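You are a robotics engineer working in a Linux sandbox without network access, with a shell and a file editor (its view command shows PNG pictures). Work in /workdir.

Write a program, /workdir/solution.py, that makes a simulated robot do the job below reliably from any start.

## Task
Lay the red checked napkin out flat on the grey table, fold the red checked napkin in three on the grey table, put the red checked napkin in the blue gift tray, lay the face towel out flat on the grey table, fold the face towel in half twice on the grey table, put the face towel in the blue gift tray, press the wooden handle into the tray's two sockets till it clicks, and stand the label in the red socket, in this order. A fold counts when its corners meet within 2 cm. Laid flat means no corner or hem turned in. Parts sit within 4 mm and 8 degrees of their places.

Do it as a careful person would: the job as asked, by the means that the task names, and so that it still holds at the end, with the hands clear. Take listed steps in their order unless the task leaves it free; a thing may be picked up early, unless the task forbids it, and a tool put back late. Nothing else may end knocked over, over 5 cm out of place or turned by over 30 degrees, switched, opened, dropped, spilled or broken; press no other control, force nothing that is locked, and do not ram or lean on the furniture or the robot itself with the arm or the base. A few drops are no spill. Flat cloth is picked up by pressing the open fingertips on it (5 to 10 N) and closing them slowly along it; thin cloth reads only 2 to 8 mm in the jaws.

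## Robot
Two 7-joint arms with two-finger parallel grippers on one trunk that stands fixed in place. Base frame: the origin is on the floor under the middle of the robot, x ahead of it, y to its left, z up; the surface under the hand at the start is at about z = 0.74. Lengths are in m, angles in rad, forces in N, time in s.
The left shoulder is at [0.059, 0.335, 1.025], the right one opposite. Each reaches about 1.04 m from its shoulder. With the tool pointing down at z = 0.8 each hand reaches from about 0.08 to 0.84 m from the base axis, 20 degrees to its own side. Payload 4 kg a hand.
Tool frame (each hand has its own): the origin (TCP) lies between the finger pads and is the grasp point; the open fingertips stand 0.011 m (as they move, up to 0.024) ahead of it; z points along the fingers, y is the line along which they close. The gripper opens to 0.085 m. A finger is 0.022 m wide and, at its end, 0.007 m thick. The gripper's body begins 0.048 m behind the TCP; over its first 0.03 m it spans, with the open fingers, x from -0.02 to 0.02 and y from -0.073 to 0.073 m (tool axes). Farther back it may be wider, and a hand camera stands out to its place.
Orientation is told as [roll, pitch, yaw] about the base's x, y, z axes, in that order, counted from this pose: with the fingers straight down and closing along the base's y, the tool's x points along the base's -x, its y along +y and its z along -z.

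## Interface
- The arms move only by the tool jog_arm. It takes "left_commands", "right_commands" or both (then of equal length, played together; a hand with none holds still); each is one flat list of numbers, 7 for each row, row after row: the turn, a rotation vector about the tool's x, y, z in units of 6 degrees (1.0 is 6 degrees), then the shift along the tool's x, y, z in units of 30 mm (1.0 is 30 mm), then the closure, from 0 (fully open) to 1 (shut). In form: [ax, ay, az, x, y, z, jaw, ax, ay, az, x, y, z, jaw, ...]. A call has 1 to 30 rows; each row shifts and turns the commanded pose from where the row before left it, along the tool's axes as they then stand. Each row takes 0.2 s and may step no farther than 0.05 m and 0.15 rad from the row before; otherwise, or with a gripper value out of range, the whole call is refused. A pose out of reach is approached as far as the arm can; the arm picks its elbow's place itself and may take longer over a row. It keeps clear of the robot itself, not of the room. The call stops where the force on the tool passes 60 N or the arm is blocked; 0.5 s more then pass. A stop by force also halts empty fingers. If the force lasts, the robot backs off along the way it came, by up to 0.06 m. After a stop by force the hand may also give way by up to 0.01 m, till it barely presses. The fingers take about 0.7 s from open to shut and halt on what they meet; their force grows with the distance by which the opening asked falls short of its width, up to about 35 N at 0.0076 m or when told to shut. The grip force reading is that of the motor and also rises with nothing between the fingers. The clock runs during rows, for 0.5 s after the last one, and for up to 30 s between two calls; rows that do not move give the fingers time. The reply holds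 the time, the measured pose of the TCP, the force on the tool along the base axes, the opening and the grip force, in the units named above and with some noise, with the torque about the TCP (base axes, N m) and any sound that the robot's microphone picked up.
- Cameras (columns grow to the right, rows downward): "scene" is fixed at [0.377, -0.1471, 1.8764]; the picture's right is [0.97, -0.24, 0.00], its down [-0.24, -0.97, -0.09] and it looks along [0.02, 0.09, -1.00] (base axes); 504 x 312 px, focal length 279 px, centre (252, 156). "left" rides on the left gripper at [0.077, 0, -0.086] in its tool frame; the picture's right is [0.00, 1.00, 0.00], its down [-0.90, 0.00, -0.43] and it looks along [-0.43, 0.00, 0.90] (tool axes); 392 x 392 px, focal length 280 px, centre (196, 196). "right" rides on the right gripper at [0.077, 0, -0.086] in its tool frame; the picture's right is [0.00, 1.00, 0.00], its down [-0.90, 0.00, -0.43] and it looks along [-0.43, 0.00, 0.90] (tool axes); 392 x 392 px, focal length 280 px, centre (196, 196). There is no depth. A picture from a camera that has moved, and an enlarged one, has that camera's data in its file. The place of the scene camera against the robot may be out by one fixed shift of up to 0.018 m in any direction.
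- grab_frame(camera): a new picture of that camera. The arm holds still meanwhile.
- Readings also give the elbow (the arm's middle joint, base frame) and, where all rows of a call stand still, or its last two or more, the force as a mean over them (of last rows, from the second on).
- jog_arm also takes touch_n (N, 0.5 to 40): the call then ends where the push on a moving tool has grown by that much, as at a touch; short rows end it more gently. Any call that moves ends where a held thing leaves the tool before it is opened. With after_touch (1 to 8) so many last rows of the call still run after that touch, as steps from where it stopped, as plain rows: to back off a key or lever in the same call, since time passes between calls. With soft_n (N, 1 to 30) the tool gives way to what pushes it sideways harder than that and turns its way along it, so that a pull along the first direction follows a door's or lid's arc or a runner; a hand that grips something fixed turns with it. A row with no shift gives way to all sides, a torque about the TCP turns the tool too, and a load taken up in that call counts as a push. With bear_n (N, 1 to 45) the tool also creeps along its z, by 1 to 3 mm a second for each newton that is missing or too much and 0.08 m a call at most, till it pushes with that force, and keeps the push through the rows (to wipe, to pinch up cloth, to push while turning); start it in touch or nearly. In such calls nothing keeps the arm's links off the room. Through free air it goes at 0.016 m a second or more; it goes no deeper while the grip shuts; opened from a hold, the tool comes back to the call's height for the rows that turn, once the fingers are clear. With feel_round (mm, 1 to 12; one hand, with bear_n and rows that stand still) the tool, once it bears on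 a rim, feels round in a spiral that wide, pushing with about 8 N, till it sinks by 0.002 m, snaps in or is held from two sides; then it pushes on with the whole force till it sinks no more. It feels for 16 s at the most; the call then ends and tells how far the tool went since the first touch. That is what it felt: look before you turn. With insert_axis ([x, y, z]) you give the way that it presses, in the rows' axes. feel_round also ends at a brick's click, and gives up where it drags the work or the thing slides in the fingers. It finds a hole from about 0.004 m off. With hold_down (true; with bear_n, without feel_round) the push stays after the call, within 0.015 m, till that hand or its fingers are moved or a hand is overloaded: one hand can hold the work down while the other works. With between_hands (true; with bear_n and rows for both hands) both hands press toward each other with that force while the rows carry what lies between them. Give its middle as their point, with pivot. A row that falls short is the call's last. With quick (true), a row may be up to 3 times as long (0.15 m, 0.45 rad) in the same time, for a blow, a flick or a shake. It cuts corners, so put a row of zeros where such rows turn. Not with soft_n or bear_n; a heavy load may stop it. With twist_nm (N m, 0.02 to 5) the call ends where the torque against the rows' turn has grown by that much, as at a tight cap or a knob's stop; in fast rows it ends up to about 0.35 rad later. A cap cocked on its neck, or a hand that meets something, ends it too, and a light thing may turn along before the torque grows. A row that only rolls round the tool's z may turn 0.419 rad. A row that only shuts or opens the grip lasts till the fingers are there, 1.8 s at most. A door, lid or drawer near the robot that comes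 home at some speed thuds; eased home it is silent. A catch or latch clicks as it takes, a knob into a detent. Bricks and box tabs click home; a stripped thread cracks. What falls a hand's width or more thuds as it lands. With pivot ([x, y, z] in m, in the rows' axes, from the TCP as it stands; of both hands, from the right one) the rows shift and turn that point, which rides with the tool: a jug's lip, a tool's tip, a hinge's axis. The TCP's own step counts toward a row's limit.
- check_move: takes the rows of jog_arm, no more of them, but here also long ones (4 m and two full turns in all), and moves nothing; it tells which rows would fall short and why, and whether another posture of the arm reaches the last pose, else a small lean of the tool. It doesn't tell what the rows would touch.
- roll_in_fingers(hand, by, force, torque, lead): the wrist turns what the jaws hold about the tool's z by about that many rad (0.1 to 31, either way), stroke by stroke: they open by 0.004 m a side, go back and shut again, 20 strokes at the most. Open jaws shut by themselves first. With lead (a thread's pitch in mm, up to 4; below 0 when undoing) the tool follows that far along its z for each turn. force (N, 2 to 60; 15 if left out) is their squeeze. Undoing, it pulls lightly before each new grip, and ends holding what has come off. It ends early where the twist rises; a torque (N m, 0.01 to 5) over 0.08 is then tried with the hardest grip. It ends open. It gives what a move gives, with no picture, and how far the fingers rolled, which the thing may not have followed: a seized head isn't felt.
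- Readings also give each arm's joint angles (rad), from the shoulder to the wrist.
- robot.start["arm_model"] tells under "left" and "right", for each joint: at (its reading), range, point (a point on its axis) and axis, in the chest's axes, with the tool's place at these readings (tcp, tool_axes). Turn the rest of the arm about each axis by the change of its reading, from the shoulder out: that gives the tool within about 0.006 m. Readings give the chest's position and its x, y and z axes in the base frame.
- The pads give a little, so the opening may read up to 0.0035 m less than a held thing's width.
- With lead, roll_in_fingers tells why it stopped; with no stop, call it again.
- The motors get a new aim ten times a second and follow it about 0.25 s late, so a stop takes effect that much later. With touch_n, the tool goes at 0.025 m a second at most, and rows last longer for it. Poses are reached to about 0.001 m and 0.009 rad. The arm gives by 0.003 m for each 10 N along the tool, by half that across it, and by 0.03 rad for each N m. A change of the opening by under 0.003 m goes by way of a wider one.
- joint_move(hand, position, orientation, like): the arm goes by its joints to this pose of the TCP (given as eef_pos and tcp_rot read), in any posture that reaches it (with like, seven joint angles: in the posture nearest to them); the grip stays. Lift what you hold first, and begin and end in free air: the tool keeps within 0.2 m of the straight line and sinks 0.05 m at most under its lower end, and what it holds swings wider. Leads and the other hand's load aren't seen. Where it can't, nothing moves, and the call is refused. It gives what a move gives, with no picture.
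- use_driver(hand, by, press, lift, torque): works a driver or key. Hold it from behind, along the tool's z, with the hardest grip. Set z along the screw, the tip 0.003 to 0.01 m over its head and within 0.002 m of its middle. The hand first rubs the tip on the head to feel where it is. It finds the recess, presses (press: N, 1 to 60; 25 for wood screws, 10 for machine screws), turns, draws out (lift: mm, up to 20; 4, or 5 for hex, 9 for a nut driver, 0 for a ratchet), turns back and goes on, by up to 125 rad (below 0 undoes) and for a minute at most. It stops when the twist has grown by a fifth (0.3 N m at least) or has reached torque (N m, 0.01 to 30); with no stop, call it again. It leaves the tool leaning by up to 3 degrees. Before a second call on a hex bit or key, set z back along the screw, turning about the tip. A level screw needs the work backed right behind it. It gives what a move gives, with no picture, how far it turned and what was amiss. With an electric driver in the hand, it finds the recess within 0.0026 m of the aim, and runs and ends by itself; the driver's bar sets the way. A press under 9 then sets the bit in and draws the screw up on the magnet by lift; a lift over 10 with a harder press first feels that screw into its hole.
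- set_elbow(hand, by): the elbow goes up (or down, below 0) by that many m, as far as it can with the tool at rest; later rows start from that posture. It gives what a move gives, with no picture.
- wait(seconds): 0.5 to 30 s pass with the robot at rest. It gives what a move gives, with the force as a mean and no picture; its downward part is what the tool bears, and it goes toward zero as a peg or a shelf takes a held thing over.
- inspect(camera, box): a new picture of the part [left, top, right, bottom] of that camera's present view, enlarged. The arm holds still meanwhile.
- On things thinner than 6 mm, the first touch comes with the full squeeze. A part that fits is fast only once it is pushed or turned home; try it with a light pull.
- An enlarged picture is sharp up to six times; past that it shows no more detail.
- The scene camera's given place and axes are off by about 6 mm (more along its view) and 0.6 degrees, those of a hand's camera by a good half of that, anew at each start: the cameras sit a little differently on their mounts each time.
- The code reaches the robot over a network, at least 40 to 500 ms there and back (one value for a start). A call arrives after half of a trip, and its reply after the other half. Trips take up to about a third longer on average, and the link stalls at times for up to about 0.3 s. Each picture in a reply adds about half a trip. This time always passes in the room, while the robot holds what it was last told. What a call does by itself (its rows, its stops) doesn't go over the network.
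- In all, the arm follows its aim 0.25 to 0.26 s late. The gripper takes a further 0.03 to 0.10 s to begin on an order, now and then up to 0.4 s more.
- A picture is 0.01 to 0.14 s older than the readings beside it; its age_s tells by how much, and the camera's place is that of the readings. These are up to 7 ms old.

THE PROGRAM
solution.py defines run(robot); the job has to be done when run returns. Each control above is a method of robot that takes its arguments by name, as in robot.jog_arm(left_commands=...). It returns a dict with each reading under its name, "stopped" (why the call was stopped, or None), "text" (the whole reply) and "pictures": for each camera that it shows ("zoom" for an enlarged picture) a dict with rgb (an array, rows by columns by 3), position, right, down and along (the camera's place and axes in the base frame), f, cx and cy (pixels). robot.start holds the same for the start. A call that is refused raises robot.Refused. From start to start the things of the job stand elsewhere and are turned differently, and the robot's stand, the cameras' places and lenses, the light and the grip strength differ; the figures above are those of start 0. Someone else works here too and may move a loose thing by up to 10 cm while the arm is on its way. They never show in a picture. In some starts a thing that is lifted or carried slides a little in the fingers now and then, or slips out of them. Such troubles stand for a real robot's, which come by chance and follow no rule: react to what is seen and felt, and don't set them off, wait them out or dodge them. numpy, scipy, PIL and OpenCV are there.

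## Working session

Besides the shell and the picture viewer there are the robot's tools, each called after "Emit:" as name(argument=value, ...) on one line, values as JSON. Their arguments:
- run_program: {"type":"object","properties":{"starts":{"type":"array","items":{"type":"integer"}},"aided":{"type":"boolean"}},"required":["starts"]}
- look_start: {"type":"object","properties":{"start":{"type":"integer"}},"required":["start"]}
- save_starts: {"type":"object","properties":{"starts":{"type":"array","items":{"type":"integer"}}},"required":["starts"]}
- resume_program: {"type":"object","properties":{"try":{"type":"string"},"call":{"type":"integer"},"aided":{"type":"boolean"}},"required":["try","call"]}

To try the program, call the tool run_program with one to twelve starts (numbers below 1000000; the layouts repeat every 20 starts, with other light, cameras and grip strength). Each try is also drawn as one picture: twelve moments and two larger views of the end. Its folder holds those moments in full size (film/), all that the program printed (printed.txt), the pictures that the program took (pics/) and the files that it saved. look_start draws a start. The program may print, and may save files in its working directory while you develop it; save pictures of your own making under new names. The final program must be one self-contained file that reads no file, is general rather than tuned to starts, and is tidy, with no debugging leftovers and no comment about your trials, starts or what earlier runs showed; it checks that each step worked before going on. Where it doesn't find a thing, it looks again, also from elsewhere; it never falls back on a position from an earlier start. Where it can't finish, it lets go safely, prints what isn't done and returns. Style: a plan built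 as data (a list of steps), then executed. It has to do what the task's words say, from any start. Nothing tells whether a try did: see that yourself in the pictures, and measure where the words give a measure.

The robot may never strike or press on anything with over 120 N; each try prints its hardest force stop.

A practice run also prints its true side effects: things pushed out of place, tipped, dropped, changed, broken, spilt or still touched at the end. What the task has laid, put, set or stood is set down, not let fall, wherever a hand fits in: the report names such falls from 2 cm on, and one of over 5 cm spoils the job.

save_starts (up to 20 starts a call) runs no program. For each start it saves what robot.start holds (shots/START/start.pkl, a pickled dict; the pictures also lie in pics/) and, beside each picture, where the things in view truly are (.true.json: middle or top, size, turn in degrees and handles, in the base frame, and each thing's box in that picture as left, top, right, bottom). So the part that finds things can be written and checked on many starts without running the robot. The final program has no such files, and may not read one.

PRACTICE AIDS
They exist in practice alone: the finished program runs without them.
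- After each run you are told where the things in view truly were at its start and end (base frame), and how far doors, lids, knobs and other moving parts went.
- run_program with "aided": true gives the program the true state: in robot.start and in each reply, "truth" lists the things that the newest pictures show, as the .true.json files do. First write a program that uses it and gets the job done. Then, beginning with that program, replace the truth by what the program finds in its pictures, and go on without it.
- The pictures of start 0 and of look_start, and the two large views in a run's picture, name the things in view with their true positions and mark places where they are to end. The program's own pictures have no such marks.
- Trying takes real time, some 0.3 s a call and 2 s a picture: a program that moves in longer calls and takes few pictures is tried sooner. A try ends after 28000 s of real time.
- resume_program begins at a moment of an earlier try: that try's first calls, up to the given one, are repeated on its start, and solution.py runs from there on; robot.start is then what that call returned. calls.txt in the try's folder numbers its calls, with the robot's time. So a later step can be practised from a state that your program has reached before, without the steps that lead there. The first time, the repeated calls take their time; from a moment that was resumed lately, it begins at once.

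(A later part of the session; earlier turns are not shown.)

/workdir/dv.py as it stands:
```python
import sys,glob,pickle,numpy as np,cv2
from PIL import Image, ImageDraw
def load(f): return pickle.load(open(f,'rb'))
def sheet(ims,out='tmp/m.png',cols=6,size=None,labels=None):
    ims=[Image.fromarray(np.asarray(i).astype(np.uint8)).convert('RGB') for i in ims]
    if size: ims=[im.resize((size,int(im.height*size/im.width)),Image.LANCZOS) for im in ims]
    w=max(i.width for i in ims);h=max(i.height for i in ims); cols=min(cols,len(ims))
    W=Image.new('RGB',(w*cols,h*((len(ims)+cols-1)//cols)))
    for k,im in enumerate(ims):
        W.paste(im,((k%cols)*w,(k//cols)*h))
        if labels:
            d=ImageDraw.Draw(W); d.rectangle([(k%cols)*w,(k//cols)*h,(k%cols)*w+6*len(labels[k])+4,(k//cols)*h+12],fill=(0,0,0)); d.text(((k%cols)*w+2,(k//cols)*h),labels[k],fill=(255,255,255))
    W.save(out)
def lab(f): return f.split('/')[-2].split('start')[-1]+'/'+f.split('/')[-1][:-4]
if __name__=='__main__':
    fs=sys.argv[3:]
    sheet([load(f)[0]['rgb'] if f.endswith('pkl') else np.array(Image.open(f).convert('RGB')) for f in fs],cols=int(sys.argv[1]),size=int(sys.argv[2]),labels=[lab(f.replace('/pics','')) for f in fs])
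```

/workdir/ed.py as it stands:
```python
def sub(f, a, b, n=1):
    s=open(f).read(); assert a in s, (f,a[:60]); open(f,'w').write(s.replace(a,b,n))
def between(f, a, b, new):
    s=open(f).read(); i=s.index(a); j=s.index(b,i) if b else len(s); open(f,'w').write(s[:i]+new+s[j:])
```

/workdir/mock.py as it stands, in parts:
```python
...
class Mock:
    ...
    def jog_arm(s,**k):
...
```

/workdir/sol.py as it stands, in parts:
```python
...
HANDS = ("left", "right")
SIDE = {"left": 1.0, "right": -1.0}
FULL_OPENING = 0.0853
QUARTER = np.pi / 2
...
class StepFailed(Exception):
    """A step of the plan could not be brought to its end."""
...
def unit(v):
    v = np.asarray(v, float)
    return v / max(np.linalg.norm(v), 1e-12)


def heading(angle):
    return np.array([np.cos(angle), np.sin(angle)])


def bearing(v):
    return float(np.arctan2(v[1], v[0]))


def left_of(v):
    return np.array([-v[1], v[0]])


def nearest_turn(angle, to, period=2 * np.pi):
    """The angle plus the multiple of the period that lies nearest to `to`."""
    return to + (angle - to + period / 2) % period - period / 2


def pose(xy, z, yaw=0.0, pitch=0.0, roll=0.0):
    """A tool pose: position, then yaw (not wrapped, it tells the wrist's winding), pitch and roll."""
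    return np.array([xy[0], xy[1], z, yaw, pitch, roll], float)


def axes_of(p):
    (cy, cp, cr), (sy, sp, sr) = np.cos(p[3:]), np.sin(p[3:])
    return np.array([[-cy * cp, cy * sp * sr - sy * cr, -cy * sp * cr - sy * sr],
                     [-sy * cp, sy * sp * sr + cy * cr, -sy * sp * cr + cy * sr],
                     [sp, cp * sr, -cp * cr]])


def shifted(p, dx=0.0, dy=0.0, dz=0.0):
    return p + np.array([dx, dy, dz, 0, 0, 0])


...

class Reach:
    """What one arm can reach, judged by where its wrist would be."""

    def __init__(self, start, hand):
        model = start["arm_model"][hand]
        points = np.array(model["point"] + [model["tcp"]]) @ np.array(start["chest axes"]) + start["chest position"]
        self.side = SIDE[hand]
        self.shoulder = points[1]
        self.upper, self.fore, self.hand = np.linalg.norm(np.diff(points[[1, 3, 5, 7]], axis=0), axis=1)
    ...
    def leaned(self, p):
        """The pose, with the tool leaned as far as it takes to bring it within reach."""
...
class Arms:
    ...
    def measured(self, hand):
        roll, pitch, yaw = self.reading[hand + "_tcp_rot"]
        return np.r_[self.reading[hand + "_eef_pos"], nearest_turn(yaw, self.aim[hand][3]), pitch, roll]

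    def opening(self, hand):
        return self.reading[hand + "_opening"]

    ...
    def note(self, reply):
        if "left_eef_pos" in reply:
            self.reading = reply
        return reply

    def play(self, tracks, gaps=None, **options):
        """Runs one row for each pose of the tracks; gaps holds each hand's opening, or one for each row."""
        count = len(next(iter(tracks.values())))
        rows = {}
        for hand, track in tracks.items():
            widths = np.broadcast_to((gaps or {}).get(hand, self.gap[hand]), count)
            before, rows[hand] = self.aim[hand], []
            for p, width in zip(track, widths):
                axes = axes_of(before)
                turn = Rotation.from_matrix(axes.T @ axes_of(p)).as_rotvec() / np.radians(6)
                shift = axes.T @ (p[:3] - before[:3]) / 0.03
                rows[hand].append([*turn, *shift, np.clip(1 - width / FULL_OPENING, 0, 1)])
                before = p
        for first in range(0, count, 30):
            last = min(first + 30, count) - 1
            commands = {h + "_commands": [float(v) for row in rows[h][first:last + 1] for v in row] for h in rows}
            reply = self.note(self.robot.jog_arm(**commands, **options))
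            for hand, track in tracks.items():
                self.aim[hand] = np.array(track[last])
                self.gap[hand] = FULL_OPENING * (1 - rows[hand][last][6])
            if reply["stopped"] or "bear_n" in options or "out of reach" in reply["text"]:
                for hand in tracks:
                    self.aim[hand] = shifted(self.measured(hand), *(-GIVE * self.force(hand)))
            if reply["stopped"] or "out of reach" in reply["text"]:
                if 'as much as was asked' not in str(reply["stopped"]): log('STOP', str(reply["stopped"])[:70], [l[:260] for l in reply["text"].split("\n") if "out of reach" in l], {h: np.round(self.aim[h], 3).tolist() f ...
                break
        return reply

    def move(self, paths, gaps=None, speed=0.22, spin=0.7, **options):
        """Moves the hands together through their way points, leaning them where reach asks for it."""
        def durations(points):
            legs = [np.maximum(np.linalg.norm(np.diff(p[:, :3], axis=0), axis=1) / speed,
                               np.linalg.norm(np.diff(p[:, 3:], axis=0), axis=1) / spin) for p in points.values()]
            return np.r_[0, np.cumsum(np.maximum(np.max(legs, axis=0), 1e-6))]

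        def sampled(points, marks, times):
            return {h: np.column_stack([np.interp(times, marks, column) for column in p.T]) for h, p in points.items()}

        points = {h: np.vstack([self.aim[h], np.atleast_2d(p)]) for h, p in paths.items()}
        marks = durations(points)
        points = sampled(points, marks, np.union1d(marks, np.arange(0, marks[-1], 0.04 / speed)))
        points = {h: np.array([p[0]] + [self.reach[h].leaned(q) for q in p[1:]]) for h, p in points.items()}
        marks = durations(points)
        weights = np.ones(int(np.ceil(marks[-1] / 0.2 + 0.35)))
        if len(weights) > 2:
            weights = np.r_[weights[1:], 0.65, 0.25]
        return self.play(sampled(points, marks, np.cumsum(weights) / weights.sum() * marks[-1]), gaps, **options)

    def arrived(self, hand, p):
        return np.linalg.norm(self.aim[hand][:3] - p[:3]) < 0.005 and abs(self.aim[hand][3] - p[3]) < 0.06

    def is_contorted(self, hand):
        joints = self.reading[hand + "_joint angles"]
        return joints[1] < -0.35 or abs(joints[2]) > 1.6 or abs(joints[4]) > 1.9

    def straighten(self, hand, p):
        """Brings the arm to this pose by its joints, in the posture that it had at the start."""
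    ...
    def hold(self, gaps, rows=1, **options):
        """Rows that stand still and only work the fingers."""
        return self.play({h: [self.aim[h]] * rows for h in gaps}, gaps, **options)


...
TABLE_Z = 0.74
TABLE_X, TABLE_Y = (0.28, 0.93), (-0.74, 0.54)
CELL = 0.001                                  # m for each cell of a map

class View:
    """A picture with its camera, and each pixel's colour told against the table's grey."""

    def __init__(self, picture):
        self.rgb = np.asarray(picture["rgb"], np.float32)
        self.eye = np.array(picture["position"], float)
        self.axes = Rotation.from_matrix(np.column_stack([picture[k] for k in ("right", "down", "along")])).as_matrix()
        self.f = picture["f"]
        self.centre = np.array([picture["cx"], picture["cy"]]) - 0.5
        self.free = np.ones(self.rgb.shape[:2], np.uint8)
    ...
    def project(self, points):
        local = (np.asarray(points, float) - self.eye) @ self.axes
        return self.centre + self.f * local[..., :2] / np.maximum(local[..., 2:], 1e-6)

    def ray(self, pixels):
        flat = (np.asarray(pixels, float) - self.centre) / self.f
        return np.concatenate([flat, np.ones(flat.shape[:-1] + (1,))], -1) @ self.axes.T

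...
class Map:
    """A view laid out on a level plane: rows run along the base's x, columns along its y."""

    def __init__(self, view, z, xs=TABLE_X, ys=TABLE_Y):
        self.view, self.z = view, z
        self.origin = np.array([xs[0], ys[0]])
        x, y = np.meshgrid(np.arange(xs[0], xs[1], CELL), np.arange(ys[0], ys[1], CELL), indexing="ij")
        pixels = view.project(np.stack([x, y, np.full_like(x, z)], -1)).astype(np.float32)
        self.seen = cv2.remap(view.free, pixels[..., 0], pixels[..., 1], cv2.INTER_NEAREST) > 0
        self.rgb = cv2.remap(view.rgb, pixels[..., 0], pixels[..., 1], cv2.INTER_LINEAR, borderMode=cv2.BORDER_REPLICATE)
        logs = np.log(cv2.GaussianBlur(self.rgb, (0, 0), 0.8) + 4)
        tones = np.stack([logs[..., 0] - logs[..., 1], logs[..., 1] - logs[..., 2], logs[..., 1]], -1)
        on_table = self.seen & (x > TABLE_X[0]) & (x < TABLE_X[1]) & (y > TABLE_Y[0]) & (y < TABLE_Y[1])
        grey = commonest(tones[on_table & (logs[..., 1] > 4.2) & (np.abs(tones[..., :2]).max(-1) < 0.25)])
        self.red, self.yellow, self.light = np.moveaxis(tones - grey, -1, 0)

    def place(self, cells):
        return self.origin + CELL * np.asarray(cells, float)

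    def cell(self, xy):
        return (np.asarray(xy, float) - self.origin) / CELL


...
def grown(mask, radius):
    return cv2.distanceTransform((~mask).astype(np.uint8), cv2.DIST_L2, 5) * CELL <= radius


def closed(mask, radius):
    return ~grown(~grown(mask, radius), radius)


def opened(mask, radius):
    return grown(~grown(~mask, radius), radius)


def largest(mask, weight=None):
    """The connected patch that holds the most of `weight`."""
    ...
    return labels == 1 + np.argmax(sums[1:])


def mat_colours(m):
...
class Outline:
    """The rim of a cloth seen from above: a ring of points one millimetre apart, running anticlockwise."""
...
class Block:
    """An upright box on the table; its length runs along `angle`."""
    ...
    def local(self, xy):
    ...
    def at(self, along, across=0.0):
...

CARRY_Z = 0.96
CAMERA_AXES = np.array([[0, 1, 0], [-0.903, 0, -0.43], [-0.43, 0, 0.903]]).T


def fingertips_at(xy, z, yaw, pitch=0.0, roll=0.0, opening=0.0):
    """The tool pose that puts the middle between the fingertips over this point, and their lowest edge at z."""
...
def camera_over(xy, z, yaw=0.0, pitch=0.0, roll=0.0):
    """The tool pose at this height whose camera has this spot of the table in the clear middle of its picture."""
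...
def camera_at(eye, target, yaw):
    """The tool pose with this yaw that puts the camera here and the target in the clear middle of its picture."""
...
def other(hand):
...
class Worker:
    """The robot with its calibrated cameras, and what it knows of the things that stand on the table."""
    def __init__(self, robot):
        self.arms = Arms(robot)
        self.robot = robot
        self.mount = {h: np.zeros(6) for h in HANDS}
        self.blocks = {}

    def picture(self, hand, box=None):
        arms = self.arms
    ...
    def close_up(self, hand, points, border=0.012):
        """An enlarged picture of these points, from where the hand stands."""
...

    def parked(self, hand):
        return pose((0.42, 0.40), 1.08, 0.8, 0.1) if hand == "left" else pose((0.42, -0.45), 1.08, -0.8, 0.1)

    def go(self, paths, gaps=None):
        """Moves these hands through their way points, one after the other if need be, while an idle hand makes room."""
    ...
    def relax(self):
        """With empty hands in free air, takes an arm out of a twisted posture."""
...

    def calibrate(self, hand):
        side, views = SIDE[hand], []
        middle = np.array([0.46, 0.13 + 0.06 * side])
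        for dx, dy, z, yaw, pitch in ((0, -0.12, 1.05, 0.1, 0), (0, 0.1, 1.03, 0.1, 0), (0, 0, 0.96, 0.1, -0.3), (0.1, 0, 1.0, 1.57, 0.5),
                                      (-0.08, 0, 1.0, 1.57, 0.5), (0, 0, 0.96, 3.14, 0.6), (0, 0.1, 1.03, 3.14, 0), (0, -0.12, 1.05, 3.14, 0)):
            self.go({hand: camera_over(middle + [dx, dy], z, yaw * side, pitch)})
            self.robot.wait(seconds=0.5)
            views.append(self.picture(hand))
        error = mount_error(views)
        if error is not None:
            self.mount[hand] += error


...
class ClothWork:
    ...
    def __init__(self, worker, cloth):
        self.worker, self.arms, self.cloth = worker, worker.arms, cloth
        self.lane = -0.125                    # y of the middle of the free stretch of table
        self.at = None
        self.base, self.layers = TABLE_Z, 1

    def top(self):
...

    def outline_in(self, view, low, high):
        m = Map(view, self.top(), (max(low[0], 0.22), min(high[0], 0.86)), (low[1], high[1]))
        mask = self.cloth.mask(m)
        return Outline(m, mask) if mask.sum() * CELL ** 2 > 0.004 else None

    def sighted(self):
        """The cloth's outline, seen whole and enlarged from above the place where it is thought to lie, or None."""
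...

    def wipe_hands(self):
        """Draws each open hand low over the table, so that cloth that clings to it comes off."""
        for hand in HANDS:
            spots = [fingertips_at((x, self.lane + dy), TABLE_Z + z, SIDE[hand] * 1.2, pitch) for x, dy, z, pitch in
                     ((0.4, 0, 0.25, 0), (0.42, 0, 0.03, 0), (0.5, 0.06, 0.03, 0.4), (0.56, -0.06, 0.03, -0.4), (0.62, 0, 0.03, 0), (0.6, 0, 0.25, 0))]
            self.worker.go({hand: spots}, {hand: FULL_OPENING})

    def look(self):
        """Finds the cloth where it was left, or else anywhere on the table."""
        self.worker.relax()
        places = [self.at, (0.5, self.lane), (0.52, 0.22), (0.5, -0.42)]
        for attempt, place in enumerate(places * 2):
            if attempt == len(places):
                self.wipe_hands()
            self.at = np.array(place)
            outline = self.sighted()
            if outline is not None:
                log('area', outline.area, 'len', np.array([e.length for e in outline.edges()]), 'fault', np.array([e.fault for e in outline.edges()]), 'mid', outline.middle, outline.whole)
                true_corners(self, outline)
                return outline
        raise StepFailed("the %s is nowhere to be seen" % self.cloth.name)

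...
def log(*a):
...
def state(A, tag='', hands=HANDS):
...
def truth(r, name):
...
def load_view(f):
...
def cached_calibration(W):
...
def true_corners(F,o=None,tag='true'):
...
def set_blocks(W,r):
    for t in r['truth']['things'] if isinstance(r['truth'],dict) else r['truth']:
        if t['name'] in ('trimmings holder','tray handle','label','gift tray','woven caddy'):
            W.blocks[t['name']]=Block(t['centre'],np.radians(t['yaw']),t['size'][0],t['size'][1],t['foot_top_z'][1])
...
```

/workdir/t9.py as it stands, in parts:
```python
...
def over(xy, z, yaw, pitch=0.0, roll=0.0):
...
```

View /workdir/tmp/m.png

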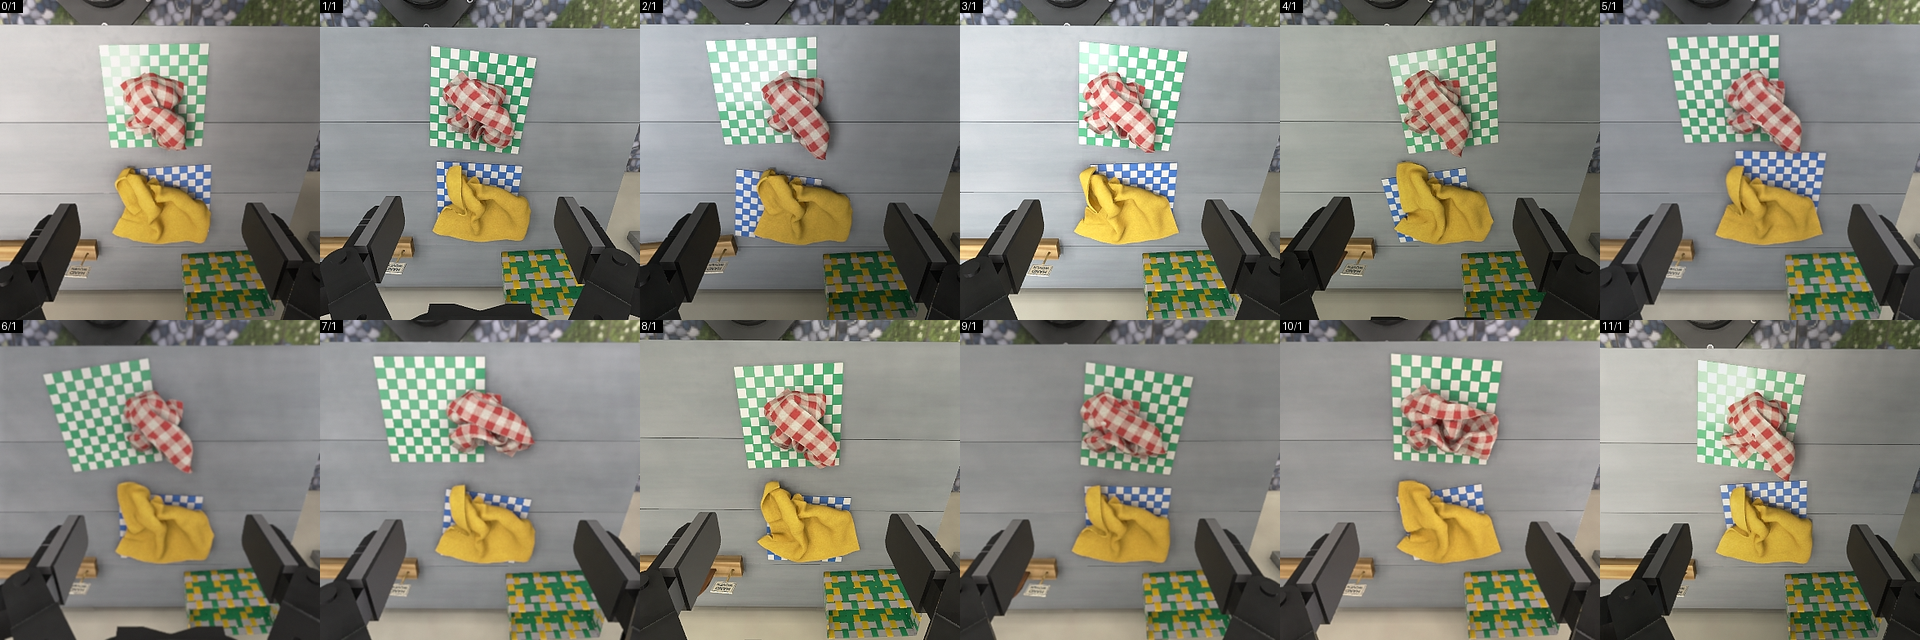

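```bash
cd /workdir; mkdir -p old/src_025; cp src/* old/src_025/; cp body.py old/body_025.py; cat > p1.py <<'E'
from ed import *
f='src/10_core.py'
sub(f,'''def shifted(p,''','''def pose_of(axes, position, yaw):
    """The pose with these tool axes whose yaw lies nearest to the given one."""
    turn, pitch, roll = Rotation.from_matrix(axes * [-1, 1, -1]).as_euler("ZYX")
    return np.r_[position, nearest_turn(turn, yaw), pitch, roll]


def shifted(p,''')
between(f,'''        count = len(next(iter(tracks.values())))
        rows = {}''','''        for first in range(0, count, 30):''','''        count = len(next(iter(tracks.values())))
        tracks = {h: np.column_stack([[self.aim[h], *track], np.r_[self.gap[h], np.broadcast_to((gaps or {}).get(h, self.gap[h]), count)]])
                  for h, track in tracks.items()}
        sizes = np.max([row_sizes(track) for track in tracks.values()], axis=0)
        marks = np.concatenate([k + np.linspace(0, 1, int(size) + 2)[1:] for k, size in enumerate(sizes)])
        tracks = {h: sampled(track, np.arange(count + 1), np.r_[0, marks]) for h, track in tracks.items()}
        rows, count = {h: rows_for(track) for h, track in tracks.items()}, len(marks)
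''')
between(f,'''            last = min(first + 30, count) - 1''','''            if reply["stopped"] or "bear_n"''','''            last = min(first + 30, count)
            reply = self.note(self.robot.jog_arm(**{h + "_commands": rows[h][first:last].ravel().tolist() for h in rows}, **options))
            for hand, track in tracks.items():
                self.aim[hand], self.gap[hand] = track[last, :6], track[last, 6]
''')
sub(f,'''        def sampled(points, marks, times):
            return {h: np.column_stack([np.interp(times, marks, column) for column in p.T]) for h, p in points.items()}

''','')
sub(f,'''        points = sampled(points, marks, np.union1d(marks, np.arange(0, marks[-1], 0.04 / speed)))
''','''        points = {h: sampled(p, marks, np.union1d(marks, np.arange(0, marks[-1], 0.04 / speed))) for h, p in points.items()}
''')
sub(f,'''        return self.play(sampled(points, marks, np.cumsum(weights) / weights.sum() * marks[-1]), gaps, **options)''',
'''        times = np.cumsum(weights) / weights.sum() * marks[-1]
        return self.play({h: sampled(p, marks, times) for h, p in points.items()}, gaps, **options)''')
sub(f,'''class Reach:''','''def sampled(points, marks, times):
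    return np.column_stack([np.interp(times, marks, column) for column in points.T])


def rows_for(track):
    """The rows of jog_arm that lead along these poses, each of which has the opening as a seventh number."""
    rows = []
    for before, p in zip(track, track[1:]):
        axes = axes_of(before[:6])
        turn = Rotation.from_matrix(axes.T @ axes_of(p[:6])).as_rotvec() / np.radians(6)
        rows.append([*turn, *(axes.T @ (p[:3] - before[:3]) / 0.03), np.clip(1 - p[6] / FULL_OPENING, 0, 1)])
    return np.array(rows)


def row_sizes(track):
    """Each step of the track, as a share of the longest row allowed."""
    rows = rows_for(track)
    return np.maximum(np.linalg.norm(rows[:, :3], axis=1) / 1.4, np.linalg.norm(rows[:, 3:6], axis=1) / 1.6)


class Reach:''')
f='src/20_view.py'
sub(f,'''class View:
    """A picture with its camera, and each pixel's colour told against the table's grey."""''','''def tones_of(rgb):
    """For each pixel how red it is against green, how yellow against blue, and how light, all as logarithms."""
    red, green, blue = np.moveaxis(np.log(cv2.GaussianBlur(rgb, (0, 0), 0.8) + 4), -1, 0)
    return np.stack([red - green, green - blue, green], -1)


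class View:
    """A picture with its camera."""''')
between(f,'''        logs = np.log(cv2.GaussianBlur(self.rgb''','''        on_table =''','''        tones = tones_of(self.rgb)
''')
sub(f,"(logs[..., 1] > 4.2)","(tones[..., 2] > 4.2)")
sub(f,'''rows run along the base's x, columns along its y."""''','''rows run along the base's x, columns along its y. Tones are told against the table's grey."""''')
f='src/45_worker.py'
sub(f,'''CARRY_Z = 0.96
''','''CARRY_Z = 0.96
LOOKOUTS = [(x, y) for x in (0.5, 0.74) for y in (0.22, -0.12, -0.45)]      # together they cover the table
''')
sub(f,'''    def parked(self, hand):''','''    def over(self, hand, xy, z):
        """The pose at this height that looks at this spot, leaned as reach asks for it."""
        p = camera_over(xy, z)
        for _ in range(3):
            p = camera_over(xy, z, *self.arms.reach[hand].leaned(p)[3:])
        return p

    def parked(self, hand):''')
sub(f,'''    def calibrate(self, hand):''','''    def sighted(self, mask, level, place):
        """The outline of what this mask picks out near this place, seen whole and enlarged from above, or None."""
        def outline_in(view, low, high):
            m = Map(view, level, (max(low[0], TABLE_X[0] - 0.06), min(high[0], TABLE_X[1] + 0.03)), (low[1], high[1]))
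            found = mask(m)
            return Outline(m, found) if found.sum() * CELL ** 2 > 0.004 else None

        for z in (1.1, 1.16, 1.2):
            place = np.clip(place, (0.34, -0.6), (0.84, 0.42))
            hand = "left" if place[1] > 0.04 else "right"
            self.go({hand: self.over(hand, place, z)}, {h: FULL_OPENING for h in HANDS})
            view = self.picture(hand)
            outline = outline_in(view, place - 0.36, place + 0.36)
            if outline is None:
                return None
            if outline.whole and np.linalg.norm(outline.middle - place) < 0.16:
                pixels = view.project(np.c_[outline.ring, np.full(len(outline.ring), level)])
                low, high = pixels.min(0) - 22, pixels.max(0) + 22
                half = min((high - low).max() / 2, 196)
                middle = np.clip((low + high) / 2, half, 392 - half)
                view = self.picture(hand, [*(middle - half), *(middle + half)])
                return outline_in(view, outline.ring.min(0) - 0.045, outline.ring.max(0) + 0.045) or outline
            place = outline.middle
        return None

    def sightings(self, mask, level, place=None):
        """Yields such outlines, first from over the place where the thing was left, then from all over the table."""
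        self.relax()
        for lookout in [place] * (place is not None) + LOOKOUTS:
            outline = self.sighted(mask, level, lookout)
            if outline is not None:
                yield outline

    def calibrate(self, hand):''')
f='src/50_cloth.py'
between(f,'    def outline_in(self','    def wipe_hands','')
between(f,'''        self.worker.relax()
        places =''','''        raise StepFailed("the %s is nowhere''','''        for _ in range(2):
            for outline in self.worker.sightings(self.cloth.mask, self.top(), self.at):
                self.at = outline.middle
                log('area', outline.area, 'len', np.array([e.length for e in outline.edges()]), 'fault', np.array([e.fault for e in outline.edges()]), 'mid', outline.middle, outline.whole)
                true_corners(self, outline)
                return outline
            self.wipe_hands()
''')
sub(f,'''        self.lane = -0.125                    # y of the middle of the free stretch of table
''','''        self.lane = worker.lane
''')
sub('src/45_worker.py','''        self.blocks = {}
''','''        self.blocks = {}
        self.lane = None                      # y of the middle of the free stretch of table
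''')
E
python3 p1.py
cat > src/47_things.py <<'E'


# ------------------------------------------------- finding and sliding things

HOLDER_SIZE = (0.313, 0.05, 0.764)            # length, width, height of the top
TRAY_SIZE = (0.358, 0.2, 0.797)
MAT_SIZE = (0.19, 0.19, 0.743)
TRAY_FLOOR, SOCKET_TOP, HANDLE_TOP, CADDY_TOP = 0.743, 0.792, 0.892, 0.85
HANDLE_SPAN, RED_SOCKET = 0.221, -0.185       # between the wooden sockets; from the tray's middle along it


def is_wood(red, yellow):
    return (red > 0.06) & (yellow > 0.2) & (yellow < 0.66) & (red > 0.3 * yellow)


def is_dark_wood(red, yellow):
    return (red > 0.27) & (yellow > 0.22) & (red > 0.6 * yellow) & (red < 1.6 * yellow)


def is_stick(red, yellow):
    return (red > 0.04) & (yellow > 0.2)


def is_red(red, yellow):
    return (red > 0.4) & (yellow < 0.25)


def hull_of(mask):
    hull = np.zeros(mask.shape, np.uint8)
    if mask.any():
        cv2.fillConvexPoly(hull, cv2.convexHull(cv2.findNonZero(mask.astype(np.uint8))), 1)
    return hull > 0


def holder_mask(m):
    return largest(opened(closed(m.seen & is_wood(m.red, m.yellow), 0.004), 0.013))


def tray_mask(m):
    blue = opened(m.seen & (m.yellow < -0.12) & (m.red < -0.04) & (m.light > -1.8), 0.001)
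    return hull_of(blue & largest(grown(blue, 0.016), blue))


def caddy_mask(m):
    green = opened(m.seen & (m.red < -0.25) & (m.yellow > 0.05), 0.003)
    yellow = opened(m.seen & (m.yellow > 0.42) & (m.red > -0.05), 0.002)
    weave = green & grown(yellow & ~grown(opened(yellow, 0.018), 0.02), 0.02)
    return hull_of(weave & largest(grown(weave, 0.012), weave))


def block_of(outline, length, width, top):
    """The box of this size that shows as this outline, or None. A side that faces the camera shows its foot."""
    edges, eye = sorted(outline.edges(), key=lambda e: -e.length), outline.map.view.eye
    middles = [e.middle + ((eye[:2] - e.middle) @ e.inward < 0) * (e.middle - eye[:2]) * (top - TABLE_Z) / (eye[2] - top) for e in edges]
    block = Block(outline.middle, bearing(edges[0].way - edges[1].way), length, width, top)
    sides, ends = block.local(middles[:2])[:, 1], block.local(middles[2:])[:, 0]
    block.middle = block.at(ends.mean(), sides.mean())
    log('block', block.middle, np.degrees(block.angle), np.ptp(ends), np.ptp(sides))
    return block if abs(np.ptp(ends) - length) < 0.018 and abs(np.ptp(sides) - width) < 0.016 else None


def mat_in(m, colour):
    """The square that holds the most of this colour and the least of the bare table, or None."""
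    weave = closed(colour & largest(grown(colour, 0.01), colour), 0.015)
    if weave.sum() * CELL ** 2 < 0.001:
        return None
    bare = m.seen & ~weave & opened((np.abs(m.red) < 0.05) & (np.abs(m.yellow) < 0.05), 0.008)
    evidence, centre = weave * np.float32(1) - bare, np.argwhere(weave).mean(0)
    fits, side = [], int(MAT_SIZE[0] / CELL / 2)
    for angle in np.radians(np.arange(-45, 45, 2)):
        axes = np.array([heading(angle), heading(angle + QUARTER)]) * 2
        cells = (centre + np.moveaxis(np.mgrid[-100:101, -100:101], 0, -1) @ axes).astype(np.float32)
        score = cv2.blur(cv2.remap(evidence, cells[..., 1], cells[..., 0], cv2.INTER_LINEAR), (side, side), borderType=cv2.BORDER_CONSTANT)
        fits.append((score.max(), angle, m.place(cells[score > score.max() - 0.002].mean(0))))
    _, angle, middle = max(fits, key=lambda fit: fit[0])
    return Block(middle, angle, *MAT_SIZE)


class Things:
    """Finds the tray, the holder, the caddy and the mats, and slides loose things over the table."""

    def __init__(self, worker):
        self.worker, self.arms = worker, worker.arms
        self.tray = self.holder = None

    def find(self, name, mask, size, last):
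        """Yields the thing's box and the map that shows it, for as long as there is another place to look from."""
        for _ in range(2):
            for outline in self.worker.sightings(mask, size[2], last and last.middle):
                block = block_of(outline, *size)
                if block is not None:
                    yield block, outline.map
        raise StepFailed("the %s is nowhere to be seen" % name)

    def find_tray(self):
        """The tray, with its red socket at the back of its length."""
        for tray, m in self.find("gift tray", tray_mask, TRAY_SIZE, self.tray):
            red = tray.local(m.place(np.argwhere(is_red(m.red, m.yellow) & m.seen)))
            counts = [(np.linalg.norm(red - [end * RED_SOCKET, 0], axis=1) < 0.012).sum() for end in (1, -1)]
            if max(counts) > 60 or self.tray:
                tray.angle = nearest_turn(tray.angle, self.tray.angle, np.pi) if self.tray else nearest_turn(tray.angle + np.pi * np.argmax(counts), 0)
                break
        self.tray, blocks = tray, self.worker.blocks
        for side in (1, -1):
            blocks["tray side", side] = Block(tray.at(0, side * (tray.width / 2 - 0.005)), tray.angle, tray.length, 0.01, tray.top)
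            blocks["tray end", side] = Block(tray.at(side * (tray.length / 2 - 0.005)), tray.angle, 0.01, tray.width, tray.top)
            blocks["socket", side] = Block(tray.at(0, side * HANDLE_SPAN / 2), tray.angle, 0.02, 0.026, SOCKET_TOP)
        blocks["red socket"] = Block(tray.at(RED_SOCKET), tray.angle, 0.016, 0.016, SOCKET_TOP)
        compare(self, 'gift tray', tray)
        return tray

    def find_holder(self):
        """The holder; its length points from the label's place toward the handle's."""
        for holder, m in self.find("holder", holder_mask, HOLDER_SIZE, self.holder):
            if self.holder:
                holder.angle = nearest_turn(holder.angle, self.holder.angle, np.pi)
                break
            arch = Map(m.view, (holder.top + HANDLE_TOP) / 2, *np.column_stack([holder.middle - 0.2, holder.middle + 0.2]))
            band = largest(closed(opened(arch.seen & is_dark_wood(arch.red, arch.yellow), 0.0015), 0.006))
            along = holder.local(arch.place(np.argwhere(band)))[:, 0]
            log('arch', along.min(initial=1), along.max(initial=-1))
            if len(along) and 0.18 < np.ptp(along) < 0.28:
                holder.angle = nearest_turn(holder.angle + np.pi * (along.min() + along.max() < 0), 0)
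                break
        self.holder = self.worker.blocks["holder"] = holder
        self.worker.blocks["handle"] = Block(holder.middle, holder.angle, holder.length, 0.02, HANDLE_TOP)
        compare(self, 'trimmings holder', holder)
        return holder

    def find_caddy(self):
        """Notes the caddy, if there is one, as something to keep clear of."""
        for outline in self.worker.sightings(caddy_mask, CADDY_TOP, LOOKOUTS[3]):
            long, _, short, _ = sorted(outline.edges(), key=lambda e: -e.length)
            self.worker.blocks["caddy"] = Block(outline.middle, bearing(long.way), long.length + 0.01, short.length + 0.01, CADDY_TOP)
            compare(self, 'woven caddy', self.worker.blocks["caddy"])
            return

    def find_mats(self):
        """The green and the blue mat; None for one that is hidden."""
        self.worker.go({"left": self.worker.over("left", LOOKOUTS[0], 1.14)}, {h: FULL_OPENING for h in HANDS})
        m = Map(self.worker.picture("left"), MAT_SIZE[2], (TABLE_X[0] - 0.02, 0.8), (self.worker.lane, TABLE_Y[1]))
        mats = [mat_in(m, colour) for colour in mat_colours(m)]
        for mat in mats: compare(self, 'woven table mat', mat)
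        return mats

    def drag(self, block, middle, angle, hand, pitch):
        """Presses the open fingertips on the thing's top and slides it to this place."""
        arms, yaw = self.arms, nearest_turn(block.angle + QUARTER, SIDE[hand] * 0.3, np.pi)
        start, end = (fingertips_at(xy + heading(yaw + turn) * 0.008 * pitch, block.top, yaw + turn, pitch, 0, FULL_OPENING)
                      for xy, turn in ((block.middle, 0), (middle, angle - block.angle)))
        above = shifted(start, *(axes_of(start)[:, 2] * -0.012))
        if self.worker.go({hand: [shifted(start, *(axes_of(start)[:, 2] * -0.26)), above]}, {hand: FULL_OPENING}):
            arms.move({hand: shifted(start, dz=-0.003)}, speed=0.02, touch_n=3)
            arms.hold({hand: FULL_OPENING}, 4, bear_n=8); state(arms, 'pressed', [hand])
            arms.move({hand: arms.aim[hand] + end - start}, speed=0.05, spin=0.2, bear_n=8); state(arms, 'dragged', [hand])
        arms.move({hand: [shifted(arms.aim[hand], dz=0.01), shifted(arms.aim[hand], *(axes_of(end)[:, 2] * -0.26))]})

    def bring_holder(self, middle, angle):
        """Slides the holder to this place, until it is seen there."""
        for _ in range(5):
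            holder = self.find_holder()
            angle = nearest_turn(angle, holder.angle, np.pi)
            if np.linalg.norm(holder.middle - middle) < 0.015 and abs(holder.angle - angle) < 0.1:
                return
            self.drag(holder, middle, angle, "right", -0.65)
            self.holder = Block(middle, angle, *HOLDER_SIZE)
        raise StepFailed("the holder does not slide to where it should")

    def bring_mats(self, places):
        """Slides each mat that was pulled along with a cloth back to its place."""
        for _ in range(4):
            strays = [(mat, place.middle, nearest_turn(place.angle, mat.angle, QUARTER)) for mat, place in zip(self.find_mats(), places) if mat and place]
            strays = [(mat, middle, angle) for mat, middle, angle in strays if np.linalg.norm(mat.middle - middle) > 0.025 or abs(mat.angle - angle) > 0.25]
            if not strays:
                return
            self.drag(*strays[0], "left", 0.0)
        raise StepFailed("a mat does not slide back to its place")
E
cat > src/60_fitting.py <<'E'


# ------------------------------------------------------ the handle and the label

Part = namedtuple("Part", "name seat grip_z tips colour socket_colour depth force clicks")
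Held = namedtuple("Held", "point axes")       # the middle between a part's tips and its axes, in the tool frame

HANDLE = Part("wooden handle", 0.024, 0.886, (-HANDLE_SPAN / 2, HANDLE_SPAN / 2), is_dark_wood, is_wood, 0.031, 20, True)
LABEL = Part("label", -0.135, 0.826, (0.0,), is_stick, is_red, 0.026, 6, False)
FOOT_Z = 0.745                                # of a part that stands in the holder
DOWN = np.array([0.0, 0.0, -1.0])


def shaft_in(view, tip, colour):
    """For the shaft that ends near this point: the normal of the plane through it and the camera, and the ray to its end."""
    red, yellow, _ = np.moveaxis(tones_of(view.rgb), -1, 0)
    mask = cv2.morphologyEx((colour(red, yellow) & (view.free > 0)).astype(np.uint8), cv2.MORPH_OPEN, np.ones((5, 5))) > 0
    end, above = view.project([tip, tip - 0.02 * DOWN])
    scale, down = np.linalg.norm(end - above) / 0.02, unit(end - above)
    near = np.linalg.norm(np.moveaxis(np.indices(mask.shape)[::-1], 0, -1) - above, axis=-1) < 0.025 * scale
    pixels = np.argwhere(largest(mask, near))[:, ::-1]
    for _ in range(2):
        along, across = pixels @ down, pixels @ left_of(down)
        last = along.max(initial=0)
        shaft = (along < last - 0.009 * scale) & (along > last - 0.032 * scale)
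        if shaft.sum() < 200 or np.std(across[shaft]) > 0.009 * scale:
            return None
        slope, offset = np.polyfit(along[shaft], across[shaft], 1)
        end, down = last * down + (offset + slope * last) * left_of(down), unit(down + slope * left_of(down))
    return unit(np.cross(view.ray(end), view.ray(end - 50 * down))), unit(view.ray(end))


class Fitting:
    """Takes one part out of the holder and sets it into the tray's sockets."""

    hand = "right"

    def __init__(self, things, part):
        self.things, self.worker, self.arms, self.part = things, things.worker, things.arms, part

    def move(self, path, **options):
        reply = self.arms.move({self.hand: path}, **options)
        if self.arms.opening(self.hand) < 0.002:
            raise StepFailed("the %s slipped out of the fingers" % self.part.name)
        return reply

    def socket_near(self, place, yaw):
        """The middle of the socket's hole, seen from right above it."""
        worker, target = self.worker, np.r_[place, SOCKET_TOP]
        for height in (0.22, 0.26, 0.3):
            worker.go({self.hand: camera_at(target + [0, 0, height], target, yaw)}, {self.hand: FULL_OPENING})
            m = Map(worker.close_up(self.hand, target, 0.025), SOCKET_TOP, *np.column_stack([target[:2] - 0.026, target[:2] + 0.026]))
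            face = largest(opened(self.part.socket_colour(m.red, m.yellow) & m.seen, 0.001))
            if face.sum() > 100:
                hole = largest(opened(hull_of(face) & (m.light < np.percentile(m.light[face], 70) - 0.55), 0.001))
                log('socket', face.sum(), hole.sum(), m.place(np.argwhere(hole).mean(0)), m.place(np.argwhere(hull_of(face)).mean(0)), place)
                if 15 < hole.sum() < 170:
                    return m.place(np.argwhere(hole).mean(0))
                target[:2] = m.place(np.argwhere(face).mean(0))
        raise StepFailed("the socket for the %s is not to be seen" % self.part.name)

    def sockets(self):
        """The middle between the part's sockets, and the yaw in which it goes into them."""
        tray = self.things.find_tray()
        yaw = nearest_turn(tray.angle + QUARTER, -QUARTER, np.pi)
        if len(self.part.tips) == 1:
            return self.socket_near(tray.at(RED_SOCKET), yaw), yaw
        a, b = (self.socket_near(tray.at(0, across), 0.0) for across in self.part.tips)
        return (a + b) / 2, nearest_turn(bearing(a - b), yaw, np.pi)

    def take(self):
        """Grips the part in the holder with the tool upright and draws it straight up."""
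        arms, hand = self.arms, self.hand
        for _ in range(3):
            holder = self.things.find_holder()
            p = pose(holder.at(self.part.seat), self.part.grip_z, nearest_turn(holder.angle, -QUARTER, np.pi))
            if self.worker.go({hand: [np.r_[p[:2], 1.02, p[3:]], shifted(p, dz=0.04)]}, {hand: 0.04}):
                arms.move({hand: p}, speed=0.025, touch_n=4)
                arms.hold({hand: np.r_[0.03, 0.02, 0.014, 0, 0, 0]}, 6); state(arms, 'gripped', [hand])
                if arms.arrived(hand, p) and 0.002 < arms.opening(hand) < 0.009:
                    self.move(shifted(p, dz=0.035), speed=0.04); state(arms, 'lifted', [hand])
                    return self.move(shifted(p, dz=0.07))
            arms.hold({hand: 0.04})
            arms.move({hand: shifted(arms.aim[hand], dz=0.12)})
        raise StepFailed("the %s is not to be had from the holder" % self.part.name)

    def gauge(self):
        """Holds the part low over the bare table, where the other hand's camera measures how it sits in the fingers."""
        arms, hand, part, lane = self.arms, self.hand, self.part, self.worker.lane
        p = pose((0.44, lane + 0.03), part.grip_z + 0.025, -QUARTER)
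        self.move([np.r_[p[:2], arms.aim[hand][2], p[3:]], p], speed=0.12)
        tool = arms.measured(hand)
        tips = tool[:3] + np.array([(x, 0, part.grip_z - FOOT_Z) for x in part.tips]) @ axes_of(tool).T
        sights = [[] for _ in tips]
        for x in (0.28, 0.6, 0.22, 0.54):
            eye = np.array([x, lane + 0.27, 1.0])
            arms.move({other(hand): camera_at(eye, tips.mean(0), 0.0)})
            for tip, found in zip(tips, sights):
                view = self.worker.close_up(other(hand), tip - 0.012 * DOWN, 0.035)
                shaft = shaft_in(view, tip, part.colour)
                if shaft:
                    found.append((view.eye, *shaft))
            if all(len(found) > 1 and np.ptp([eye[0] for eye, _, _ in found]) > 0.2 for found in sights):
                break
        else:
            raise StepFailed("the %s is not to be seen in the fingers" % part.name)
        ends, ways = [], []
        for found in sights:
            eyes, normals, rays = np.moveaxis(found, 1, 0)
            planes = np.vstack([normals, 0.05 * np.cross(normals, rays)])
            ends.append((np.linalg.lstsq(planes, (planes * np.vstack([eyes, eyes])).sum(1), rcond=None)[0] - tool[:3]) @ axes_of(tool))
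            ways.append(np.linalg.svd(normals)[2][-1] @ axes_of(tool))
        point = np.mean(ends, axis=0)
        log('gauge', np.array(ends) * 1000, np.array(ways))
        if len(ends) == 2:
            along = unit(ends[1] - ends[0])
            down = unit(point - along * (point @ along))
        else:
            down = ways[0] * np.sign(ways[0][2])
            along = unit(np.cross([0, 1, 0], down))
        return Held(point, np.column_stack([along, np.cross(down, along), down]))

    def point(self, held):
        tool = self.arms.measured(self.hand)
        return tool[:3] + axes_of(tool) @ held.point

    def press_home(self, held, middle, yaw):
        """Sets the tips into the sockets and presses; tells whether the part is home."""
        arms, hand, part = self.arms, self.hand, self.part
        axes = axes_of(pose(middle, 0, yaw)) @ held.axes.T
        p = pose_of(axes, np.r_[middle, SOCKET_TOP + 0.006] - axes @ held.point, yaw)
        high = p[2] + (0.03 if part is HANDLE else 0.05)
        passing = [np.r_[middle[0], arms.aim[hand][1], high, p[3:]], np.r_[p[:2], high, p[3:]]]
        self.move([np.r_[arms.aim[hand][:2], high, arms.aim[hand][3:]], *passing, p], speed=0.12)
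        for _ in range(2):
            self.move(arms.aim[hand] + np.clip(p - arms.measured(hand), -0.012, 0.012))
        state(arms, 'hover', [hand]); log('miss', (self.point(held) - [*middle, SOCKET_TOP]) * 1000)
        text = self.move(shifted(arms.aim[hand], dz=-0.006 - part.depth), speed=0.015, touch_n=3)["text"]
        log('depth', SOCKET_TOP - self.point(held)[2], arms.force(hand), 'snap' in text)
        for force in (part.force, 1.6 * part.force):
            text += arms.hold({hand: 0}, 2, bear_n=force, feel_round=4, insert_axis=held.axes[:, 2].tolist())["text"]
            log('depth', SOCKET_TOP - self.point(held)[2], self.point(held)[:2] - middle, arms.force(hand), 'snap' in text)
            if SOCKET_TOP - self.point(held)[2] > part.depth - 0.004 and ("snap" in text or not part.clicks):
                return True
        self.move(shifted(arms.aim[hand], dz=high - arms.aim[hand][2]), speed=0.04)
        return False

    def fit(self):
        arms, hand = self.arms, self.hand
        middle, yaw = self.sockets()
        self.take()
        for _ in range(3):
            if self.press_home(self.gauge(), middle, yaw):
                arms.hold({hand: 0.035})
                arms.move({hand: shifted(arms.aim[hand], dz=0.13)})
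                return
        raise StepFailed("the %s does not go home" % self.part.name)
E
cat >> src/90_dev.py <<'E'
def compare(T,name,b):
    ts=truth(T.arms.reading,name)
    if b is None or not ts: return log('cmp',name,b and b.middle,'no truth')
    t=min(ts,key=lambda t:np.linalg.norm(t['centre'][:2]-b.middle)); c=b.at(-0.0075) if name=='gift tray' else b.middle
    log('cmp',name,b.middle,round(np.degrees(b.angle),1),'err',np.round((c-t['centre'][:2])*1000,1),round(np.degrees(nearest_turn(b.angle-np.radians(t['yaw']),0,QUARTER)),1),round(b.length,3),round(b.width,3))
E
cat > body.py <<'E'
@guarded
def run(robot):
    W=Worker(robot); A=W.arms; T=Things(W)
    cached_calibration(W)
    tray=T.find_tray(); W.lane=tray.middle[1]+0.29
    h0=T.find_holder(); T.find_caddy(); mats=T.find_mats()
    T.bring_holder(np.array([0.765,W.lane+0.015]),-QUARTER)
    T.bring_holder(np.array([0.6,W.lane]),-QUARTER)
    for part in (HANDLE,LABEL):
        try: Fitting(T,part).fit(); log('#done',part.name)
        except StepFailed as e:
            log('#failed',e); print(e); W.picture('left'); W.picture('right'); return
    T.bring_holder(h0.middle,h0.angle)
    T.find_tray()
    log('#end',A.reading['time'])
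E
./build.sh body.py; cat > t22.py <<'E'
from sol import *
import json,glob,sol
from dv import sheet
sol.log=lambda *a: print('   ',*[np.round(x,4) if isinstance(x,(np.ndarray,float)) else x for x in a])
def T(k,n):
    return [t for f in glob.glob(f'shots/{k}/pics/*.true.json') for t in json.load(open(f))['things'] if t['name']==n]
ims=[]
for k in range(12):
    v,r=load_view(f'runs/025_start{k}/v001.pkl'); m=Map(v,0.743,(0.26,0.8),(-0.125,0.54))
    for c in mat_colours(m):
        b=mat_in(m,c); t=min(T(k,'woven table mat'),key=lambda t:np.linalg.norm(t['centre'][:2]-b.middle))
        print(k,np.round((b.middle-t['centre'][:2])*1000),round(np.degrees(nearest_turn(b.angle-np.radians(t['yaw']),0,QUARTER))),end='   ')
    m=Map(v,0.85,(0.3,0.96),(0,0.6)); c=caddy_mask(m); print(c.sum(), m.place(np.argwhere(c).mean(0)).round(3))
    im=m.rgb.copy(); im[c&~opened(~grown(~c,0.002),0.001)]=(255,0,255); ims.append(im)
for k in range(4):
    v,r=load_view(f'runs/018_start{k}/v001.pkl'); m=Map(v,0.797,(0.22,0.86),(-0.77,-0.05)); c=tray_mask(m); o=Outline(m,c); print(o.whole); block_of(o,*TRAY_SIZE)
    im=m.rgb.copy(); im[c&~opened(~grown(~c,0.002),0.001)]=(255,0,255); ims.append(im)
    v,r=load_view(f'runs/018_start{k}/v009.pkl'); m=Map(v,0.764,(0.3,0.96),(-0.46,0.26)); c=holder_mask(m); 
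    if c.sum()>4000: o=Outline(m,c); print(o.whole,T(k,'trimmings holder')[0]); block_of(o,*HOLDER_SIZE)
    im=m.rgb.copy(); im[c&~opened(~grown(~c,0.002),0.001)]=(255,0,255); ims.append(im)
sheet(ims,cols=7,size=280)
E
python3 t22.py
```

```text
0 [1. 1.] 0   0 [ 1. -0.] 1   0 [nan nan]
1 [1. 1.] 1   1 [-1. -1.] 0   0 [nan nan]
2 [-0. -0.] -1   2 [ 3. -3.] -3   117 [0.682 0.286]
3 [ 0. -0.] 0   3 [-1. -2.] -1   0 [nan nan]
4 [2. 1.] 1   4 [2. 0.] 0   0 [nan nan]
5 [ 1. -2.] 0   5 [ 1. -1.] 0   162 [0.682 0.288]
6 [1. 0.] -1   6 [4. 4.] 2   0 [nan nan]
7 [ 1. -2.] -1   7 [1. 1.] 1   1637 [0.706 0.289]
8 [-0. -1.] 1   8 [-3. -2.] -1   0 [nan nan]
9 [0. 2.] 0   9 [-1.  2.] 1   0 [nan nan]
10 [-0. -1.] 1   10 [-0.  1.] 0   118 [0.682 0.288]
11 [2. 0.] 0   11 [2. 2.] 1   128 [0.683 0.287]
False
    block [ 0.5065 -0.4155] -0.1387 0.339 0.1965
True {'name': 'trimmings holder', 'centre': [0.617, -0.069, 0.752], 'size': [0.313, 0.05, 0.024], 'yaw': -76.0, 'tilt': 0, 'foot_top_z': [0.74, 0.764], 'box': [278, 114, 327, 187]}
    block [ 0.6182 -0.0702] -75.6924 0.3091 0.0478
False
    block [ 0.5049 -0.4156] -0.0078 0.3472 0.1967
True {'name': 'trimmings holder', 'centre': [0.654, -0.107, 0.752], 'size': [0.313, 0.05, 0.024], 'yaw': -80.0, 'tilt': 0, 'foot_top_z': [0.74, 0.764], 'box': [163, 206, 258, 230]}
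    block [ 0.6569 -0.11  ] -80.4791 0.3105 0.0499
False
    block [ 0.504 -0.414] -0.0571 0.344 0.1959
False
    block [ 0.5075 -0.4151] -0.0813 0.337 0.1959
False {'name': 'trimmings holder', 'centre': [0.704, -0.079, 0.752], 'size': [0.313, 0.05, 0.024], 'yaw': -98.0, 'tilt': 0, 'foot_top_z': [0.74, 0.764], 'box': [261, 223, 352, 285]}
    block [ 0.721  -0.0223] 83.4659 0.154 0.0312/workdir/t22.py:13: RuntimeWarning: Mean of empty slice.
  m=Map(v,0.85,(0.3,0.96),(0,0.6)); c=caddy_mask(m); print(c.sum(), m.place(np.argwhere(c).mean(0)).round(3))
numpy/_core/_methods.py:136: RuntimeWarning: invalid value encountered in divide
  ret = um.true_divide(
```

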